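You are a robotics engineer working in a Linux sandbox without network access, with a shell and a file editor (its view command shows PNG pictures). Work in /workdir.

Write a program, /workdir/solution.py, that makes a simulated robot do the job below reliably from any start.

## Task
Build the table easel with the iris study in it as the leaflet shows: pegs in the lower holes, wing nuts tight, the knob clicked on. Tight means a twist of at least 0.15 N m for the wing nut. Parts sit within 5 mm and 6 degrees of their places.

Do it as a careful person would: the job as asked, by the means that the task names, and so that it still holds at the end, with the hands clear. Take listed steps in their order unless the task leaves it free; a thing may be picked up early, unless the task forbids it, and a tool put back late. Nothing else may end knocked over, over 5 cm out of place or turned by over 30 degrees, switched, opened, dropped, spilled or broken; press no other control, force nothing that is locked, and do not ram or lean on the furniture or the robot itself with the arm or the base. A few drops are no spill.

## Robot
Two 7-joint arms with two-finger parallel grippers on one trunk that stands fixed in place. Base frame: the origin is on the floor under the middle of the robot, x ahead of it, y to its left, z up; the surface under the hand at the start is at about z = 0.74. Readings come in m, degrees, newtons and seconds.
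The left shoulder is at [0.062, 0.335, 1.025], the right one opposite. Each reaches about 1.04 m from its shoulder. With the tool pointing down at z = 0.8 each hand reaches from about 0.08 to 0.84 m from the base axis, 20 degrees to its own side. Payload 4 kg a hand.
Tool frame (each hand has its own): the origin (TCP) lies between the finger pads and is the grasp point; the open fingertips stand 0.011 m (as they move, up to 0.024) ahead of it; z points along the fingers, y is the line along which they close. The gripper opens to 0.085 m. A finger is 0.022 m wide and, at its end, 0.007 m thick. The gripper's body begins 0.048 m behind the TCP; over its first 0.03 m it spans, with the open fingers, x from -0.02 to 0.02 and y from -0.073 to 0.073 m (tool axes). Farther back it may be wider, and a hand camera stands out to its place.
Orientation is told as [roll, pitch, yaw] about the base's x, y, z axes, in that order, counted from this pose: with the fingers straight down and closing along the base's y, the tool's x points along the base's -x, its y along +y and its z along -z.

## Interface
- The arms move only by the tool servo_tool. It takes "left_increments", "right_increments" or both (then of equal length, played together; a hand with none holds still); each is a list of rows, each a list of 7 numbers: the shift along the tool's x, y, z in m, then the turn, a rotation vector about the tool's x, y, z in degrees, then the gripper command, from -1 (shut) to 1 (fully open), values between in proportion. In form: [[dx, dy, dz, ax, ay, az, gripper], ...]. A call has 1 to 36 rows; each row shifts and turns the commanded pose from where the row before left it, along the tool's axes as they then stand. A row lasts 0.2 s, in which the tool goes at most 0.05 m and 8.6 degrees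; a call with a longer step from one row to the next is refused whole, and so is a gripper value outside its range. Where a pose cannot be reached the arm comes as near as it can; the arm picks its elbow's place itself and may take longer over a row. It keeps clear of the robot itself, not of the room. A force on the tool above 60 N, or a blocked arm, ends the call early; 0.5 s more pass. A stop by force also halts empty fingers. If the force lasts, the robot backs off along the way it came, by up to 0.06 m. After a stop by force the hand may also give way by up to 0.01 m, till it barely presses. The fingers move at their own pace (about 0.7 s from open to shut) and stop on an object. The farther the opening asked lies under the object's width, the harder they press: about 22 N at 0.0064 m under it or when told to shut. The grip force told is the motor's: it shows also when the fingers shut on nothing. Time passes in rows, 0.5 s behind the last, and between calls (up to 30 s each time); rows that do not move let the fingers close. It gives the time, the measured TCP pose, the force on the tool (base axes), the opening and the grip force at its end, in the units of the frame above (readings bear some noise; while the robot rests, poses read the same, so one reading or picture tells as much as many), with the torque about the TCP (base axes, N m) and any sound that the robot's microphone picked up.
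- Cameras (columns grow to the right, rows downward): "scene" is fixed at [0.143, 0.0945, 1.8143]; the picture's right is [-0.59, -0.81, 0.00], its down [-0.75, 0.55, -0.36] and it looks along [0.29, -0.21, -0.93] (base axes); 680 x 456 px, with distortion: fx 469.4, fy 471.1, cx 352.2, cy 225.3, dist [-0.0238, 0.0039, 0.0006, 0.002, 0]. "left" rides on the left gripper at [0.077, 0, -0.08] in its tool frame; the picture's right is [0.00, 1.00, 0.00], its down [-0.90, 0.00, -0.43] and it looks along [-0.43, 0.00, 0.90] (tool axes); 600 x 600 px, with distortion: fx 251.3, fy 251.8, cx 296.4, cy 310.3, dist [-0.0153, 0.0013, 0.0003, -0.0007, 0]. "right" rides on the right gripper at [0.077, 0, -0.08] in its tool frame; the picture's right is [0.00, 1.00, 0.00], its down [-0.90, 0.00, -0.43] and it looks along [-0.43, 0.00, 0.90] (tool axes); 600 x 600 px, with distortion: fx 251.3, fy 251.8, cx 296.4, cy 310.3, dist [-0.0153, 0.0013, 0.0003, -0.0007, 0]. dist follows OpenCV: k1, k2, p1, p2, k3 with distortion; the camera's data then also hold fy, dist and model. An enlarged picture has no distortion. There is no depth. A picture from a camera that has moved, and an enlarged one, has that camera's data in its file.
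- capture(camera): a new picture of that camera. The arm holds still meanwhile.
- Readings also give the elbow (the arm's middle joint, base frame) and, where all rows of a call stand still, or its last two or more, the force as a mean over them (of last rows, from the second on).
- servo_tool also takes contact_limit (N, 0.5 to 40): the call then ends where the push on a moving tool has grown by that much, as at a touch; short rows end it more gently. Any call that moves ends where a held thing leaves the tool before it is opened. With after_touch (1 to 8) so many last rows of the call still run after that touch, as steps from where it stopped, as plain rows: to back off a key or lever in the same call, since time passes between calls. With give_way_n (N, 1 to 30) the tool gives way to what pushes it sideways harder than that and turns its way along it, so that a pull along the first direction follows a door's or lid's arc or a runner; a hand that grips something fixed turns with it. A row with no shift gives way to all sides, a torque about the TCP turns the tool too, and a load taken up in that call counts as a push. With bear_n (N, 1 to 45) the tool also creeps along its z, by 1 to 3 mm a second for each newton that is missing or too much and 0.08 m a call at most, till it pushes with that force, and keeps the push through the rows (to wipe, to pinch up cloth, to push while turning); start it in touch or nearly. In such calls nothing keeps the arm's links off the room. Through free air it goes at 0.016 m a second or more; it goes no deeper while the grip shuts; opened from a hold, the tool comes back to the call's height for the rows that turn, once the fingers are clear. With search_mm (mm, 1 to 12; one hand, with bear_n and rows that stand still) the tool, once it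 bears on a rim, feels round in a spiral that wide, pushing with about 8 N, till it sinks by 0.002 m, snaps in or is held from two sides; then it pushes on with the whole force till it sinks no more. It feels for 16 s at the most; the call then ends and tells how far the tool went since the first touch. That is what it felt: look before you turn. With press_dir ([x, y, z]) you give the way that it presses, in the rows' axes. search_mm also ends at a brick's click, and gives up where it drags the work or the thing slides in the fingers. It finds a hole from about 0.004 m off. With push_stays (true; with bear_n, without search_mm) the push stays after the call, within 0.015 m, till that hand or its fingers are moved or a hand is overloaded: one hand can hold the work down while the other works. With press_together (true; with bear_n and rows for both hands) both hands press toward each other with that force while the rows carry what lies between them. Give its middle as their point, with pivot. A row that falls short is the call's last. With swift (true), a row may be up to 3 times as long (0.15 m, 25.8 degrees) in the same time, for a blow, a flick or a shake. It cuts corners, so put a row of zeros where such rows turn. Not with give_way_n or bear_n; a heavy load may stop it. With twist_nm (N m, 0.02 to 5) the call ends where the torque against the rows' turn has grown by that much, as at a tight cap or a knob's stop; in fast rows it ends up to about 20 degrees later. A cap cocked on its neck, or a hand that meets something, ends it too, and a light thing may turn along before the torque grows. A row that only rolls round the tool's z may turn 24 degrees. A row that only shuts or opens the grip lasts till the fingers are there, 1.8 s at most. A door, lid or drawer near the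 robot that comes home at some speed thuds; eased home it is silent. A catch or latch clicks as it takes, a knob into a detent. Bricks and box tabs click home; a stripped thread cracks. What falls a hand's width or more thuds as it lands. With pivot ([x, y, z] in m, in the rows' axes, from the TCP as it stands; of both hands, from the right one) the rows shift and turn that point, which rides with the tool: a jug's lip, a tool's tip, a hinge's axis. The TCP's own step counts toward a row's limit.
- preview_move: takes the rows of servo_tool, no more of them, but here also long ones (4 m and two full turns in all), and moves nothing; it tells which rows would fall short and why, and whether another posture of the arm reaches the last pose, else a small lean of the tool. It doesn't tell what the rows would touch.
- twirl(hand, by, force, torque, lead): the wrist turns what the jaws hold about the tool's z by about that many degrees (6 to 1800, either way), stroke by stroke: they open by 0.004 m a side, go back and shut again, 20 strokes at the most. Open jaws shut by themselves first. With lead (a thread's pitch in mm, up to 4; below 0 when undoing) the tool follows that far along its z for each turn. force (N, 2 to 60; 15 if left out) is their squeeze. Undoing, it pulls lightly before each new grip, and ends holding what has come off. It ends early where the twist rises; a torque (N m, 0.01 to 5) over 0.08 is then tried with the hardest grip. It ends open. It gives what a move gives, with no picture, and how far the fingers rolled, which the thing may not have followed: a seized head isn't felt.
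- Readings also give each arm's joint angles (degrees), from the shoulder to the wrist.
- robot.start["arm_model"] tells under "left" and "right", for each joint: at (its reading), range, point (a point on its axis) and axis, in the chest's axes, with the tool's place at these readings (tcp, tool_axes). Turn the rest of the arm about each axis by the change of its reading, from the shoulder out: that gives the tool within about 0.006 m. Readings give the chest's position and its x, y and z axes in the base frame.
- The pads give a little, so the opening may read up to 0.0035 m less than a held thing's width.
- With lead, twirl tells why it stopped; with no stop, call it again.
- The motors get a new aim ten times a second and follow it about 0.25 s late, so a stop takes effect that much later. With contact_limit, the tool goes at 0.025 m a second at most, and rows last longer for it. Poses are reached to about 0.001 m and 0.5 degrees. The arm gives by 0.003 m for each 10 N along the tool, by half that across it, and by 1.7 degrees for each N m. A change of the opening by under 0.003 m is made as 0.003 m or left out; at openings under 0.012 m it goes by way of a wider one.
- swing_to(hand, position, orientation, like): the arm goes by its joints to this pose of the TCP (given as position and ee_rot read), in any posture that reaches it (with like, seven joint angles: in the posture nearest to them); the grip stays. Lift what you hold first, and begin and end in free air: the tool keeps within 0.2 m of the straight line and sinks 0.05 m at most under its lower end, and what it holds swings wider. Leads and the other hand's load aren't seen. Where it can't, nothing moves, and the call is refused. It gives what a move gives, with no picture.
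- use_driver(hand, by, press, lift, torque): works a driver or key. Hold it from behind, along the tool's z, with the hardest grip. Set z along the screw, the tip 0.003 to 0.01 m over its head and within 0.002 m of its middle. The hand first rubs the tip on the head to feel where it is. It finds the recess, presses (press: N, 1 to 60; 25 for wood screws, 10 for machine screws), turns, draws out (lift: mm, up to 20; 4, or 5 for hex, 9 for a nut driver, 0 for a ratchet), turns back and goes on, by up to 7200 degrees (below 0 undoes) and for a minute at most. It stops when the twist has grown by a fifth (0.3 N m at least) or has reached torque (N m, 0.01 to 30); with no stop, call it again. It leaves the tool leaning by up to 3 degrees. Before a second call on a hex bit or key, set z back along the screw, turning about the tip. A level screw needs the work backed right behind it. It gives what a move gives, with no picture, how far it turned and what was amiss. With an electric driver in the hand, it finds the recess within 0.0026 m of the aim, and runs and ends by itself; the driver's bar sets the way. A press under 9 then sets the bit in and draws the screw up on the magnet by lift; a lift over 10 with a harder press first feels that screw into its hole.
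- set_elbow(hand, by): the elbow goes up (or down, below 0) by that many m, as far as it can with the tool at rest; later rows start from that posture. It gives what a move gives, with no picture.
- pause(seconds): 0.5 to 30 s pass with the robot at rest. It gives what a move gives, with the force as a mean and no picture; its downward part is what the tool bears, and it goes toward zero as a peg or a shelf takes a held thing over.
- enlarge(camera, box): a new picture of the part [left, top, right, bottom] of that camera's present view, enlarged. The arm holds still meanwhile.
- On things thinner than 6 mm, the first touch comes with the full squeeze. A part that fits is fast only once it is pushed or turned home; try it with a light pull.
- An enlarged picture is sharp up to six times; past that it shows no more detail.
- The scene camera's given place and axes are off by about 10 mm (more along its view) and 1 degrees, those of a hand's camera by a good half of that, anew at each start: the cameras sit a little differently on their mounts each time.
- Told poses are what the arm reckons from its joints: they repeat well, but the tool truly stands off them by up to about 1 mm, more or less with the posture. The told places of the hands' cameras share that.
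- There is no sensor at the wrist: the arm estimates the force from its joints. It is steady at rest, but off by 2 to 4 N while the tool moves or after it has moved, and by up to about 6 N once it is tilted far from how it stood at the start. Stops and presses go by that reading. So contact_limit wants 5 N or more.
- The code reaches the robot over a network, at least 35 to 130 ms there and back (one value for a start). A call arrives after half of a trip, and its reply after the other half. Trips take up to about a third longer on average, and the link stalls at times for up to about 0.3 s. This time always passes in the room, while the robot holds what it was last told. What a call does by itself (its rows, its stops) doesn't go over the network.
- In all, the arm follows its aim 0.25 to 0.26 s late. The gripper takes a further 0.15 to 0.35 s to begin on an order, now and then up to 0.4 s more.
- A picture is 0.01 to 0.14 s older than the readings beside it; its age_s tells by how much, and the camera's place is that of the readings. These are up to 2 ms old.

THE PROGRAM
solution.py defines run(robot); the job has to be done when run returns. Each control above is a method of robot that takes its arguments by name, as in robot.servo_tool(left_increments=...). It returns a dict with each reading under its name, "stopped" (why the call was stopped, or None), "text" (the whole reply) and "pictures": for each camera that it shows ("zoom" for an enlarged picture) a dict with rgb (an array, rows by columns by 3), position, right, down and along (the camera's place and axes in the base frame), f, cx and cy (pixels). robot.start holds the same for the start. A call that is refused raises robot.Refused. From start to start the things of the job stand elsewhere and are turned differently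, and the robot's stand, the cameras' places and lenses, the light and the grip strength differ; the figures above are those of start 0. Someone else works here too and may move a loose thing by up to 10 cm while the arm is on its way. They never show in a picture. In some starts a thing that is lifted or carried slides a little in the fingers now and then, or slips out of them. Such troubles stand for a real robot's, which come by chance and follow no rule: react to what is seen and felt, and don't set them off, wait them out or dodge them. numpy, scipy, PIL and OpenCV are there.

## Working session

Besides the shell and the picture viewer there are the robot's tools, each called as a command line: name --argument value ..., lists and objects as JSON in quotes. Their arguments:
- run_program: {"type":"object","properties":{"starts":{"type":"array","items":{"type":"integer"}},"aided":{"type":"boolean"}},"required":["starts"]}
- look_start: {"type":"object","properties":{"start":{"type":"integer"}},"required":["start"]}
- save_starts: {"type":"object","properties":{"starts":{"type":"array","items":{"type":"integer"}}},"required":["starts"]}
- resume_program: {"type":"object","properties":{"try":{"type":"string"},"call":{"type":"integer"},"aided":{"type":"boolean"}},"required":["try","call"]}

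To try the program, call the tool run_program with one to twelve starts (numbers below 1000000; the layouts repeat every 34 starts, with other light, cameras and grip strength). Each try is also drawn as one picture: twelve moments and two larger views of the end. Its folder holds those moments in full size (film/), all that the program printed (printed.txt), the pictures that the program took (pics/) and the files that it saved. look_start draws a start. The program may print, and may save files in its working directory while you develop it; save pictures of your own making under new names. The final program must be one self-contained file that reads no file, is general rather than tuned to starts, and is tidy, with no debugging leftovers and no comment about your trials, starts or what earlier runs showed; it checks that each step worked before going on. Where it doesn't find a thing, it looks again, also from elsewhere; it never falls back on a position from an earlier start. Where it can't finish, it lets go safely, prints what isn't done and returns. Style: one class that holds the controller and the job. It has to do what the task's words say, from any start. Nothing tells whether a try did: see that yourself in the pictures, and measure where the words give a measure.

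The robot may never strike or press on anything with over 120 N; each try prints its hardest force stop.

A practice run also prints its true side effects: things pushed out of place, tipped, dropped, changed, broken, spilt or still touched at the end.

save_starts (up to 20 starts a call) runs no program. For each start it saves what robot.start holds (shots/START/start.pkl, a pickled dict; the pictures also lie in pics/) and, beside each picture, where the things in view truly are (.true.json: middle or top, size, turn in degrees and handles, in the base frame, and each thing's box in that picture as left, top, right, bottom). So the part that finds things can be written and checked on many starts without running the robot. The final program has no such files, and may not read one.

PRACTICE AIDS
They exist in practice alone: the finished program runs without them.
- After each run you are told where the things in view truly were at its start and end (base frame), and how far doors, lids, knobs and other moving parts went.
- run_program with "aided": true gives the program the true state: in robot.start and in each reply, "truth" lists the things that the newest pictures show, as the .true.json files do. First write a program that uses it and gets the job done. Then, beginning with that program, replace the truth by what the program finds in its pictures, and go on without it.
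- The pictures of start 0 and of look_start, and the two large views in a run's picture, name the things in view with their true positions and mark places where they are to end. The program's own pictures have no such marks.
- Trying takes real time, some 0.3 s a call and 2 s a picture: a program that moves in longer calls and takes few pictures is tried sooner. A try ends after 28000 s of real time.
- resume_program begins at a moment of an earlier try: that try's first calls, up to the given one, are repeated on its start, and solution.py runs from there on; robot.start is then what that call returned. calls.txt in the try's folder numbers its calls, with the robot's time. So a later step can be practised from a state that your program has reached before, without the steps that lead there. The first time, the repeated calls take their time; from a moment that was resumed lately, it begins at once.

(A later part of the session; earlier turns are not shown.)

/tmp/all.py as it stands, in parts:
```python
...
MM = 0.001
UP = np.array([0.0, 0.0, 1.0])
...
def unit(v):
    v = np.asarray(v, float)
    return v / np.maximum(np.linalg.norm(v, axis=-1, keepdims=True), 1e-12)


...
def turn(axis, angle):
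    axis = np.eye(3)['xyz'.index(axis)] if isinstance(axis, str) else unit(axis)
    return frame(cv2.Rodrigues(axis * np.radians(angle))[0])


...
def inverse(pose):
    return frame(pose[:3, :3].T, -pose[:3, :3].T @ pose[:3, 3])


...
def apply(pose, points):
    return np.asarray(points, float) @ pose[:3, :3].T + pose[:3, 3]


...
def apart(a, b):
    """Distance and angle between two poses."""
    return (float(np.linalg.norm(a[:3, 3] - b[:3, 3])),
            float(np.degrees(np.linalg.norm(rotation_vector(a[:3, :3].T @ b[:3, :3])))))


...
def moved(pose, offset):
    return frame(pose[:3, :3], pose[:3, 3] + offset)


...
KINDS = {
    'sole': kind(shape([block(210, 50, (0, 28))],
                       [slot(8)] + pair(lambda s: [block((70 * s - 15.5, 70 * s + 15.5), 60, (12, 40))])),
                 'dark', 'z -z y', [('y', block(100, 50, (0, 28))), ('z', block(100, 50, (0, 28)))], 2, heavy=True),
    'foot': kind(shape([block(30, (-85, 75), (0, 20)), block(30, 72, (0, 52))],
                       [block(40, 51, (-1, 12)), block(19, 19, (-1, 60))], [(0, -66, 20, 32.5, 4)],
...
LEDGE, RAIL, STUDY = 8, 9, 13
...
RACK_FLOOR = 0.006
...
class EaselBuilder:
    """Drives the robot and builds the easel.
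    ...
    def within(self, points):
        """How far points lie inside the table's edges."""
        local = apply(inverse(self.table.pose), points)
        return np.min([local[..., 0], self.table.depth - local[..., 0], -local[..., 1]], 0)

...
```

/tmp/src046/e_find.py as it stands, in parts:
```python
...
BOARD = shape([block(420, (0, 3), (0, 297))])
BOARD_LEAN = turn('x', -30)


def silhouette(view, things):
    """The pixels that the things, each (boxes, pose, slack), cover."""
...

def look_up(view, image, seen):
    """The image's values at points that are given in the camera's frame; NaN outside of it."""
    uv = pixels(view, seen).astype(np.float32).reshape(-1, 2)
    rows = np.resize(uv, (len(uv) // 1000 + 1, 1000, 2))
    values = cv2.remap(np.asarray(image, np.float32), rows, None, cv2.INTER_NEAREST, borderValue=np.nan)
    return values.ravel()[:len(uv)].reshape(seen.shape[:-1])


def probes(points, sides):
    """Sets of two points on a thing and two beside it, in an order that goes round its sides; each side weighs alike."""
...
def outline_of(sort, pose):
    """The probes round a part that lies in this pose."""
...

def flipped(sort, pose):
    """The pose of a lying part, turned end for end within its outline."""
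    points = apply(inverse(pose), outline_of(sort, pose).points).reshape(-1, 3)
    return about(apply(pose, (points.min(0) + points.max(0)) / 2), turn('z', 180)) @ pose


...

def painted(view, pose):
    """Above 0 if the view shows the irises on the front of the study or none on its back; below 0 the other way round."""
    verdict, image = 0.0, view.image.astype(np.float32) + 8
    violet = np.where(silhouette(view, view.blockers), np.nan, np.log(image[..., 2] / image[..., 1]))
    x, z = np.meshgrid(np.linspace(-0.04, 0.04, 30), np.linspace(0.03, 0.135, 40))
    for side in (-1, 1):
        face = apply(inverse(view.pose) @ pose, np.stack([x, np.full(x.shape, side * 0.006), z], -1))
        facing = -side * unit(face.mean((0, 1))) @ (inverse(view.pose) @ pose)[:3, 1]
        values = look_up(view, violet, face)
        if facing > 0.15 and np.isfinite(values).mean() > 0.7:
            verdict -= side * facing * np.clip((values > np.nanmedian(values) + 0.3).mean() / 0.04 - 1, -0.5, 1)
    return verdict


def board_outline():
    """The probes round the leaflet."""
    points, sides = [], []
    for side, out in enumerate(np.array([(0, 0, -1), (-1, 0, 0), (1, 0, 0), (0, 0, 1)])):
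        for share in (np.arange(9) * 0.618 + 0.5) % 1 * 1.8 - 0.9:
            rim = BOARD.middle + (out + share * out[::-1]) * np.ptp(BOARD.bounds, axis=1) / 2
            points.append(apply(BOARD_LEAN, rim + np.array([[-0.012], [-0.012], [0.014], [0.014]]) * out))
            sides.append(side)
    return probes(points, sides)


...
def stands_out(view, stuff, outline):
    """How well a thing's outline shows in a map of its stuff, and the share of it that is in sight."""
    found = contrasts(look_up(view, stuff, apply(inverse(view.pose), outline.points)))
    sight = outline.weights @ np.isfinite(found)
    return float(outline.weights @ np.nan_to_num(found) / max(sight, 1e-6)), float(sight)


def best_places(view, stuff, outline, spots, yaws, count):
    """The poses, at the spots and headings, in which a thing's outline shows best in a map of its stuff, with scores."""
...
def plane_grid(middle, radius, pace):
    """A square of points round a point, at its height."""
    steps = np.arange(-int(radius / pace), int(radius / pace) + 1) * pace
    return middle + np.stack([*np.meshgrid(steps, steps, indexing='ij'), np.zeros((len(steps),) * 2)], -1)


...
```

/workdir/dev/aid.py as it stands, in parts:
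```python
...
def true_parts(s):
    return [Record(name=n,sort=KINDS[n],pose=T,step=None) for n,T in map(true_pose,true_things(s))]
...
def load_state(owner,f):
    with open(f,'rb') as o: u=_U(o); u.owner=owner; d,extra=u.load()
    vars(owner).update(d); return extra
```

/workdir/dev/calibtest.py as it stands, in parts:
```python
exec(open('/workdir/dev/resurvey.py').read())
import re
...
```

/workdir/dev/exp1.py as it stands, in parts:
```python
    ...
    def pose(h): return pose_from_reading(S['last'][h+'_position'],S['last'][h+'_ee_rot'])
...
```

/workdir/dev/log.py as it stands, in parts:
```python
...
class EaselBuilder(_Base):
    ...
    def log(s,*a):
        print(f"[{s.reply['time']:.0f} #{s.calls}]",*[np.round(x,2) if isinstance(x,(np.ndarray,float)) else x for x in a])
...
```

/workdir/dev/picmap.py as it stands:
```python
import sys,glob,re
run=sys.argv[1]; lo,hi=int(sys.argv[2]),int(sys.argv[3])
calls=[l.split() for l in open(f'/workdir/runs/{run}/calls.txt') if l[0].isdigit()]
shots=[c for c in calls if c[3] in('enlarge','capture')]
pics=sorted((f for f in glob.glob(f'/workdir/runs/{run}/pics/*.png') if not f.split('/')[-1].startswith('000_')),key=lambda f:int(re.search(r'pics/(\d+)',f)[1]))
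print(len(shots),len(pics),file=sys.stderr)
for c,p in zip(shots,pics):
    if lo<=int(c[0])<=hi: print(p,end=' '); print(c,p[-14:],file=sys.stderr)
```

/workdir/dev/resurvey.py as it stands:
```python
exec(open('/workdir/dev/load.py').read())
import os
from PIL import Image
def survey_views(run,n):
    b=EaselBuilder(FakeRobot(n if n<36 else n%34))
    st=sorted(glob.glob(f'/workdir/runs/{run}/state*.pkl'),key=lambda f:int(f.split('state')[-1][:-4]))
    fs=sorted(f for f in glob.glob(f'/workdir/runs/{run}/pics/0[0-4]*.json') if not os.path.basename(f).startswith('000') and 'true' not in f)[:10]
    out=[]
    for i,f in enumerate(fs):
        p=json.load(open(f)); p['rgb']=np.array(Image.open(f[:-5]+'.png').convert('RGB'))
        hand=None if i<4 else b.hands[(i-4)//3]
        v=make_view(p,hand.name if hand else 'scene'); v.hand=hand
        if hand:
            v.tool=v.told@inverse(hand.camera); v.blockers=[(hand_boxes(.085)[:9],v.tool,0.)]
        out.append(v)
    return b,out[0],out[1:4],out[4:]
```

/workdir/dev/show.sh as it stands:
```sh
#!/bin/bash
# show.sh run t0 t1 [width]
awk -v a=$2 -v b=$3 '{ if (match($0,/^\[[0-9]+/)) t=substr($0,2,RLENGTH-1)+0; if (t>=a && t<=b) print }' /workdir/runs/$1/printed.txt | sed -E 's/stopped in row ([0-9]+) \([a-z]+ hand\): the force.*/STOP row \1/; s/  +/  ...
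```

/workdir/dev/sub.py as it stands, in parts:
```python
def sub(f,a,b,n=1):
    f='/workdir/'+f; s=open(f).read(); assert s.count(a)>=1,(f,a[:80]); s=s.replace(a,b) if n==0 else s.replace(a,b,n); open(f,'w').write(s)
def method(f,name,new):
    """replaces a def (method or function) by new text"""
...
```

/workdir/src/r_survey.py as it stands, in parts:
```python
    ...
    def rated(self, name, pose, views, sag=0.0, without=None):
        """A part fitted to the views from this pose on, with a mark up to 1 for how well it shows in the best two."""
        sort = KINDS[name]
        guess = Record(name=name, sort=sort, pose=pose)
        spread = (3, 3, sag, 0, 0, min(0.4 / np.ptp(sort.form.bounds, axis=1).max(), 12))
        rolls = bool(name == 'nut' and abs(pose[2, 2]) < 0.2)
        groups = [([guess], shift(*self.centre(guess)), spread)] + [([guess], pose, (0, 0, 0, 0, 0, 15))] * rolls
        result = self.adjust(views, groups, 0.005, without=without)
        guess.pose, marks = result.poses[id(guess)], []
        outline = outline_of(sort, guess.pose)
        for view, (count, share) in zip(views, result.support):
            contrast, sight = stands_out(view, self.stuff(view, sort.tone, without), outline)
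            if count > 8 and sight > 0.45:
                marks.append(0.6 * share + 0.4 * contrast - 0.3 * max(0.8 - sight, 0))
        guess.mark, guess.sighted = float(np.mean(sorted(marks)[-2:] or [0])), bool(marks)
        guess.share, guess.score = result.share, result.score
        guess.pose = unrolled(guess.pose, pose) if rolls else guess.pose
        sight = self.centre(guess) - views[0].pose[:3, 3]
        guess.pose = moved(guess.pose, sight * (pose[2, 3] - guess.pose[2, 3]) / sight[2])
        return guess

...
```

View /tmp/m.jpg

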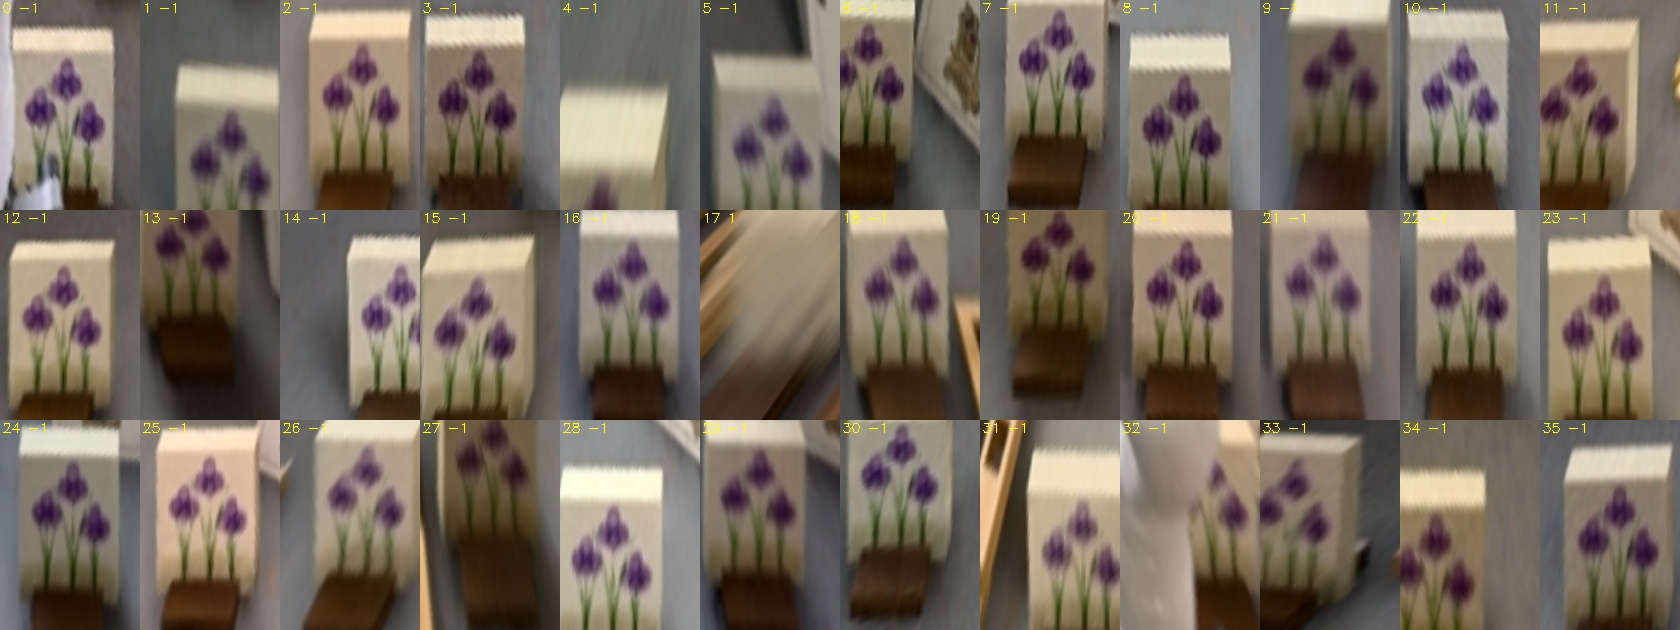

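```bash
cd /workdir; cat > /tmp/p.py <<'E'
exec(open('dev/sub.py').read())
f='src/e_find.py'
sub(f,'''BOARD_LEAN = turn('x', -30)
''','''BOARD_LEAN = turn('x', -30)
BLOSSOMS = np.array([(-21.5, -6, 87), (4.5, -6, 115), (26.5, -6, 76)]) * MM
''')
sub(f,'''def look_up(view, image, seen):''','''def violet(view):
    """From 0 to 1, how much each pixel looks like an iris; NaN where it is covered."""
    if 'violet' not in view.maps:
        tones = np.log(cv2.GaussianBlur(view.image.astype(np.float32), (0, 0), 0.7) + 8) @ np.float32((0.5, -1, 0.5))
        tones = np.clip((tones - np.median(tones) - 0.06) / 0.15, 0, 1)
        view.maps['violet'] = np.where(silhouette(view, view.blockers), np.nan, tones)
    return view.maps['violet']


def look_up(view, image, seen):''')
sub(f,'''def flipped(sort, pose):''','''def blossom_outline(pose):
    """The probes round the three irises on a study in this pose."""
    outs = [(np.cos(angle), 0, 1.25 * np.sin(angle)) for angle in np.radians([90, 0, 180, 270, 45, 225, 135, 315])]
    points = [blossom + np.outer([0.001, 0.006, 0.02, 0.02], out) for out in outs for blossom in BLOSSOMS]
    return probes(apply(pose, np.array(points)), [0, 1, 2] * len(outs))


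def flipped(sort, pose):''')
s=open(f).read()
a=s.index('def painted('); z=s.index('def board_outline')
s=s[:a]+'''def painted(view, pose):
    """Above 0 if the view shows the irises on the front of the study or none on its back; below 0 the other way round."""
    facing = unit(apply(inverse(pose), view.pose[:3, 3]) - BLOSSOMS.mean(0))[1]
    contrast, sight = stands_out(view, violet(view), blossom_outline(pose @ turn('z', 180 * (facing > 0))))
    return -facing * np.clip(contrast / 0.2 - 1, -0.5, 1) if abs(facing) > 0.15 and sight > 0.7 else 0.0


'''+s[z:]
open(f,'w').write(s)
f='src/r_survey.py'
method(f,'guesses','''    def cues(self, view, sort, pose, without=None):
        """What a part in this pose can be told by in a view: each is a map of the view and the probes to try on it."""
        cues = [(self.stuff(view, sort.tone, without), outline_of(sort, pose))]
        return cues + [(violet(view), blossom_outline(pose))] if sort is KINDS['study'] else cues

    def guesses(self, view, name, any_way):
        """Yields the poses in which the outline of a kind of part shows on the table in a view."""
        sort, points = KINDS[name], plane_grid(self.middle, 0.75, 0.003)
        for rest in sort.rests if any_way else sort.rests[:1]:
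            rest = moved(rest, RACK_FLOOR * UP) if name == 'study' and rest[2, 2] > 0.9 else rest
            for pattern, (stuff, outline) in enumerate(self.cues(view, sort, rest)):
                tops = apply(inverse(view.pose), points + outline.points[:, :2, 2].max() * UP)
                spots = points[ndimage.binary_dilation(look_up(view, stuff, tops) > 0.4, iterations=4)]
                spots = spots[self.within(spots) > 0]
                pace = np.clip(np.degrees(0.007 / np.ptp(outline.points[..., :2], axis=(0, 1)).max()), 2, 15)
                yaws = np.arange(0, 360 if sort.small or pattern else 180, pace)
                for place, score in best_places(view, stuff, outline, spots, yaws, 6) if len(spots) else ():
                    if score > 0.35:
                        yield place @ rest
                        yield flipped(sort, place @ rest)
''')
sub(f,'''        outline = outline_of(sort, guess.pose)
        for view, (count, share) in zip(views, result.support):
            contrast, sight = stands_out(view, self.stuff(view, sort.tone, without), outline)
''','''        for view, (count, share) in zip(views, result.support):
            cues = [stands_out(view, *cue) for cue in self.cues(view, sort, guess.pose, without)]
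            contrast, sight = max(cues, key=np.prod)
''')
E
python3 /tmp/p.py; cat > /tmp/t.py <<'E'
exec(open('/workdir/dev/resurvey.py').read())
for run in sys.argv[1:]:
    n=int(run.split('start')[1])
    try: b,ov,tiles,views=survey_views(run,n)
    except Exception as e: print(run,e); continue
    true=EaselBuilder.__new__(EaselBuilder); load_state(true,sorted(glob.glob(f'/workdir/runs/{run}/state*.pkl'),key=lambda f:int(f.split('state')[-1][:-4]))[0])
    true.reply=b.reply
    for v in [ov]+tiles+views:
        v.pose=v.told@(true.hands[b.hands.index(v.hand) if v.hand is b.hands[0] else 1].mount if v.hand else true.scene_mount)
    st=true.parts[STUDY]; st.pose=None; true.fixtures.pop('rack',None)
    T=[p for p in true_parts(n) if p.name=='study'][0]; out=[]; t=time.time()
    for v in tiles+views:
        gs=[true.rated('study',p,[v]) for p in true.guesses(v,'study',False)]
        good=[g.mark for g in gs if np.linalg.norm(g.pose[:3,3]-T.pose[:3,3])<.005 and apart(g.pose,T.pose)[1]<6]
        bad=[g.mark for g in gs if np.linalg.norm(g.pose[:3,3]-T.pose[:3,3])>.005]
        out.append(f"{max(good or [0]):.2f}/{max(bad or [0]):.2f}/{painted(v,T.pose):.1f}")
    print(run,*out,'%.0f'%(time.time()-t),flush=True)
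E
(python3 /tmp/t.py $(ls runs | grep 046) > /tmp/c1.txt 2>&1 & python3 /tmp/t.py $(ls runs | grep 045) > /tmp/c2.txt 2>&1; wait); cat /tmp/c1.txt /tmp/c2.txt; ls -d runs/*start17 runs/*start32 runs/*start4
```

```text
046_start20 0.85/0.57/0.4 0.91/0.57/0.4 0.93/0.56/0.4 0.89/0.48/0.6 0.83/0.60/0.4 0.00/0.45/0.1 0.00/0.30/0.0 0.00/0.44/0.0 0.00/0.84/0.0 4
046_start21 0.89/0.49/0.3 0.89/0.50/0.3 0.88/0.48/0.3 0.00/0.80/0.6 0.00/0.35/0.0 0.00/0.50/0.0 0.00/0.30/0.0 0.00/0.36/0.0 0.00/0.79/0.9 4
046_start22 0.88/0.50/0.3 0.89/0.52/0.3 0.00/0.33/0.0 0.77/0.45/0.6 0.00/0.30/0.0 0.00/0.51/0.0 0.00/0.25/0.0 0.00/0.21/0.0 0.00/0.77/0.9 3
046_start23 0.89/0.50/0.4 0.91/0.51/0.4 0.89/0.55/0.4 0.00/0.32/0.0 0.00/0.26/0.0 0.00/0.47/0.0 0.00/0.28/0.0 0.00/0.24/0.0 0.00/0.82/1.0 4
046_start24 0.89/0.62/0.4 0.90/0.62/0.4 0.81/0.68/0.4 0.00/0.33/0.0 0.00/0.28/0.0 0.00/0.46/0.0 0.00/0.30/0.0 0.00/0.28/0.0 0.00/0.88/0.9 5
046_start25 0.92/0.60/0.4 0.86/0.52/0.4 0.00/0.49/0.0 0.77/0.55/0.5 0.00/0.39/0.0 0.00/0.48/0.2 0.00/0.36/0.0 0.00/0.35/0.0 0.80/0.81/1.0 4
046_start26 0.89/0.57/0.3 0.87/0.48/0.3 0.00/0.24/0.0 0.81/0.46/0.7 0.00/0.29/0.0 0.00/0.37/0.0 0.00/0.29/0.0 0.00/0.38/0.0 0.85/0.90/0.8 4
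046_start27 0.84/0.60/0.2 0.84/0.62/0.2 0.83/0.51/0.0 0.91/0.48/0.6 0.76/0.52/0.4 0.00/0.35/0.3 0.00/0.69/0.5 0.00/0.79/-0.1 0.00/0.72/0.0 5
046_start28 0.92/0.59/0.3 0.88/0.59/0.3 0.00/0.29/0.0 0.80/0.46/0.7 0.00/0.33/0.0 0.00/0.42/0.0 0.00/0.24/0.0 0.00/0.25/0.0 0.81/0.70/0.9 4
046_start29 0.88/0.53/0.3 0.91/0.53/0.3 0.85/0.59/0.3 0.81/0.49/0.6 0.77/0.57/0.4 0.00/0.40/0.2 0.00/0.37/0.0 0.00/0.43/0.0 0.79/0.74/0.9 5
045_start10 0.90/0.52/0.4 0.97/0.48/0.4 0.93/0.48/0.0 0.00/0.27/0.0 0.00/0.46/0.0 0.00/0.45/0.0 0.00/0.30/0.0 0.00/0.32/0.0 0.91/0.94/0.6 4
045_start12 0.92/0.55/0.5 0.90/0.59/0.5 0.00/0.33/0.0 0.84/0.52/0.7 0.00/0.52/0.0 0.00/0.45/0.2 0.00/0.30/0.0 0.00/0.47/0.0 0.00/0.84/0.9 4
045_start14 0.97/0.59/0.5 0.96/0.57/0.5 0.00/0.31/0.0 0.00/0.61/0.0 0.00/0.31/0.0 0.00/0.40/0.0 0.00/0.32/0.0 0.00/0.35/0.0 0.94/0.88/0.8 4
045_start15 0.84/0.48/0.3 0.88/0.58/0.3 0.79/0.60/0.3 0.94/0.53/0.2 0.95/0.50/0.0 0.90/0.73/0.9 0.00/0.30/0.0 0.00/0.38/0.0 0.91/0.67/0.8 4
045_start19 0.76/0.60/0.3 0.00/0.77/0.5 0.00/0.87/0.3 0.00/0.88/-0.2 0.00/0.88/-0.2 0.00/0.63/0.0 0.00/0.38/0.0 0.00/0.34/0.0 0.00/0.39/0.0 5
045_start5 0.90/0.49/0.3 0.90/0.52/0.3 0.86/0.50/0.3 0.00/0.70/0.0 0.00/0.33/0.0 0.00/0.39/0.0 0.00/0.40/0.0 0.00/0.33/0.0 0.91/0.93/0.9 4
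045_start7 0.93/0.57/0.4 0.90/0.58/0.4 0.00/0.38/0.0 0.00/0.34/0.0 0.00/0.20/0.0 0.00/0.43/0.0 0.00/0.24/0.0 0.00/0.17/0.0 0.63/0.72/0.9 4
045_start9 0.79/0.62/0.3 0.00/0.79/-0.3 0.00/0.98/-0.3 0.00/0.88/-0.1 0.00/0.88/-0.1 0.88/0.48/0.5 0.93/0.52/0.6 0.00/0.82/-0.0 0.00/0.84/-0.1 7
runs/009_start17
runs/039_start17
runs/042_start4
runs/044_start4ls: cannot access 'runs/*start32': No such file or directory
```

```bash
cd /workdir; head -12 runs/045_start9/calls.txt | tr '\n' ';'; echo; grep -i "study" runs/045_start9/printed.txt | head -3 | cut -c1-420;  grep -i "study" runs/045_start19/printed.txt | head -2 | cut -c1-420; echo; grep -n "With\|REVIEW\|LOSE" runs/046_start22/printed.txt | head -12 | cut -c1-150
```

```text
1 2.6 s swing_to;2 5.2 s servo_tool;3 5.2 s capture;4 5.5 s capture;5 8.3 s servo_tool;6 8.3 s capture;7 11.1 s servo_tool;8 13.8 s servo_tool;9 13.9 s capture;10 16.7 s servo_tool;11 16.8 s capture;12 17.1 s capture;
[14 #9] survey done; missing ['sole', 'foot', 'foot', 'upright', 'upright', 'peg', 'peg', 'trough', 'ledge', 'rail', 'nut', 'nut', 'mast', 'study', 'clamp', 'knob'] mounts [0. 0. 0. 0. 0. 0.] [0. 0. 0. 0. 0. 0.]
[59 #35]   detect scene 0.65 [('study', [0.753, 0.227, 0.82])] cpu 0.77
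[97 #39]   verify scene sole 0.85, (foot 0.85), foot 0.89, (upright 0.87), upright 0.90, peg 0.88, peg 0.86, trough 0.83, ledge 0.86, rail 0.95, nut 0.81, nut 0.89, mast 0.73, (study 0.92), clamp 1.00, (knob 0.00)
[49 #26]   detect scene 0.75 [('foot', [0.569, -0.022, 0.766]), ('upright', [0.522, 0.007, 0.749]), ('upright', [0.887, -0.261, 0.749]), ('trough', [0.486, 0.101, 0.748]), ('ledge', [1.001, -0.359, 0.748]), ('nut', [0.82, -0.229, 0.746]), ('nut', [0.411, -0.094, 0.746]), ('mast', [0.499, 0.051, 0.752]), ('study', [0.707, 0.051, 0.819]), ('clamp', [0.474, -0.136, 0.749])] cpu 11.35
[82 #29]   verify scene (sole 0.83), foot 0.81, (foot 0.67), upright 0.77, (upright 0.62), peg 0.77, (peg 0.00), trough 0.80, ledge 0.95, rail 0.81, (nut 0.00), nut 0.90, mast 0.95, study 0.75, clamp 0.83, (knob 1.00)

153:[394 #234]   LOSE trough feel_load
154:With 7 parts in place: the trough slipped out of the fingers.
162:[433 #248]   LOSE trough shove
167:[459 #256]   LOSE trough shove
172:[483 #264]   LOSE trough shove
177:[507 #272]   LOSE trough shove
182:[530 #280]   LOSE trough shove
184:[530 #281]   LOSE trough disbelieve
185:With 7 parts in place: there is no way to bring the trough to its seat.
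187:[530 #282]   LOSE trough disbelieve
188:With 7 parts in place: there is no way to bring the trough to its seat.
191:[544 #285]   LOSE trough disbelieve
```

```bash
cd /workdir; dev/show.sh 046_start22 365 560 200 | head -60; python3 dev/picmap.py 046_start22 228 250
```

```text
[365 #213] meas approach off [1.19 -24.66 -0.04] [-0.43 -0.22 0.79] part [64. 0.62] mates [79. 0.84] F [-2.9 0.8 0.4]
[365 #213] insight [10.12 206.51]
[366 #215] meas insert off [0.02 -22.97 0.68] [-0.19 0.24 0.27] part [64. 0.64] mates [78. 0.78] F [-2.7 0.8 0.9]
[370 #218] drive peg offset [0. 0.] is [0.26 0.17] aim-tool [-0.16 0.05] true [-0.71 0.46]
[371 #219] TRUE ledge peg [70.6 -21.7 69.7 -1.2 90. ]
[371 #220] easel 386 0.83 [0.01 -0. 0.48]
[371 #220] meas drive off [0.63 -10.92 0.57] [0.31 0.03 -0.55] part [46. 0.72] mates [67. 0.87] F [-3.5 0.5 0.4]
[373 #222] easel 401 0.71 [-0.27 0.02 -0.24]
[373 #222] meas drive off [0.74 -5.37 0.39] [-0.41 0.11 -0.12] part [50. 0.7] mates [61. 0.84] F [-4.7 0.6 0.2]
[375 #224] easel 411 0.8 [0.32 0.15 -0.56]
[375 #224] meas drive off [-0.22 -0.35 0.49] [0.01 -0.28 -0.03] part [30. 0.77] mates [58. 0.84] F [-4.4 -2.2 2.1]
[376 #225] TRUE ledge peg [68.1 -11.6 69.7 2.9 87. ]
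[378 #226] TRUE ledge peg [69.5 -12. 68.7 2.9 87. ]
[378 #227] seated True peg [44. 0.75] [0.26 -0.78 0.03] [-0.09 -0.51 0.54] true [-0.89 -0.37 -1.6 ]
[378 #227] PLAN 7 trough right seat 0.74 w 34 (0.428,0.126,0.765) tilt 0 dir -139 camup -0.0 | (0.566,-0.165,0.786) tilt 0 dir 169 camup -0.0 cpu 1.29
[387 #229] look trough mark 0.85 True share 0.76 scores [118, 118, 32, 30, 118, 63] up [0. 0. 1.] moved [0.47 -0.91] 0.06 true [-0.48 -0.51 0. ]
[394 #234] ['advance', 'pick', 'run_through'] F [-1.2 -1.1 0.6] stopped in row 5 (right hand): the held thing left the tool; the comma [] []
[394 #234] LOSE trough feel_load
With 7 parts in place: the trough slipped out of the fingers.
[397 #236] push <genexpr> left 2.51 F [-1.4 -1. 3.7]
[400 #238] detect right 0.72 [('trough', [0.437, 0.108, 0.757])] cpu 0.5
[400 #238] PLAN shove trough left -4.65 (0.517,0.176,0.766) tilt 0 dir 0 camup 0.0 (0.498,0.160,0.766) tilt 0 dir 0 camup 0.0
[416 #240] swing 2 right [39. 44. -27. 60. 19. 80. -21.] -> [-33. 29. -54. 75. 16. 84. 47.] off [1. -1. 2. -0. -1. -0. 1.] 
[420 #241] swing 2 right [-32. 28. -51. 75. 15. 84. 48.] -> [-105. 13. -80. 90. 13. 88. 115.] off [1. -0. 2. -0. -1. 0. 1.] 
[423 #243] look trough mark 0.9 True share 1.0 scores [134, 104] up [0. 1. -0.] moved [-1.39 0.48] 0.07 true [0.77 -1.56 0. ]
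[433 #248] LOSE trough shove
[433 #249] detect left 0.72 [('trough', [0.422, 0.096, 0.757])] cpu 0.63
[433 #249] PLAN shove trough left -4.82 (0.502,0.164,0.766) tilt 0 dir 0 camup 0.0 (0.483,0.148,0.766) tilt 0 dir 0 camup 0.0
[448 #251] look trough mark 0.91 True share 1.0 scores [104, 103] up [-0. 1. 0.] moved [0.13 0.24] 0.02 true [1.34 -1.38 -0. ]
[459 #256] LOSE trough shove
[459 #257] detect left 0.72 [('trough', [0.406, 0.084, 0.757])] cpu 0.53
[459 #257] PLAN shove trough left -5.0 (0.487,0.151,0.766) tilt 0 dir 0 camup 0.0 (0.468,0.135,0.766) tilt 0 dir 0 camup 0.0
[473 #259] look trough mark 0.91 True share 1.0 scores [106, 105] up [0. 1. -0.] moved [-0.46 -0.02] 0.05 true [1.12 -1.52 -0. ]
[483 #264] LOSE trough shove
[483 #265] detect left 0.72 [('trough', [0.392, 0.07, 0.757])] cpu 0.59
[483 #265] PLAN shove trough left -4.85 (0.444,0.161,0.766) tilt 0 dir 0 camup 0.0 (0.432,0.140,0.766) tilt 0 dir 0 camup 0.0
[496 #267] look trough mark 0.93 True share 0.99 scores [161, 123] up [0. 1. -0.] moved [0.15 -0.02] 0.02 true [0.3 -1.22 -0. ]
[507 #272] LOSE trough shove
[507 #273] detect left 0.72 [('trough', [0.392, 0.069, 0.757])] cpu 0.58
[507 #273] PLAN shove trough left -5.08 (0.473,0.137,0.766) tilt 0 dir 0 camup 0.0 (0.454,0.121,0.766) tilt 0 dir 0 camup 0.0
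[519 #275] look trough mark 0.9 True share 1.0 scores [104, 103] up [0. 1. 0.] moved [-0.06 0.59] 0.05 true [0.7 -1.97 -0. ]
[530 #280] LOSE trough shove
[530 #281] detect left 0.72 [('trough', [0.377, 0.057, 0.757])] cpu 0.38
[530 #281] LOSE trough disbelieve
With 7 parts in place: there is no way to bring the trough to its seat.
[530 #282] detect left 0.72 [('trough', [0.377, 0.057, 0.757])] cpu 0.57
[530 #282] LOSE trough disbelieve
With 7 parts in place: there is no way to bring the trough to its seat.
[530 #283] detect left 0.72 [] cpu 0.42
[544 #285] detect scene 0.72 [('trough', [0.378, 0.057, 0.757])] cpu 1.21
[544 #285] LOSE trough disbelieve
With 7 parts in place: there is no way to bring the trough to its seat.
[544 #286] detect scene 0.72 [] cpu 1.0
[556 #290] detect left 0.72 [] cpu 1.21
[556 #290] detect left 0.72 [] cpu 1.05
/workdir/runs/046_start22/pics/260_zoom.png /workdir/runs/046_start22/pics/261_zoom.png /workdir/runs/046_start22/pics/270_right.png /workdir/runs/046_start22/pics/276_zoom.png /workdir/runs/046_start22/pics/282_left.png 143 143
['229', '386.6', 's', 'enlarge'] s/260_zoom.png
['230', '387.0', 's', 'enlarge'] s/261_zoom.png
['238', '399.7', 's', 'capture'] /270_right.png
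['243', '423.1', 's', 'enlarge'] s/276_zoom.png
['249', '433.5', 's', 'capture'] s/282_left.png
```

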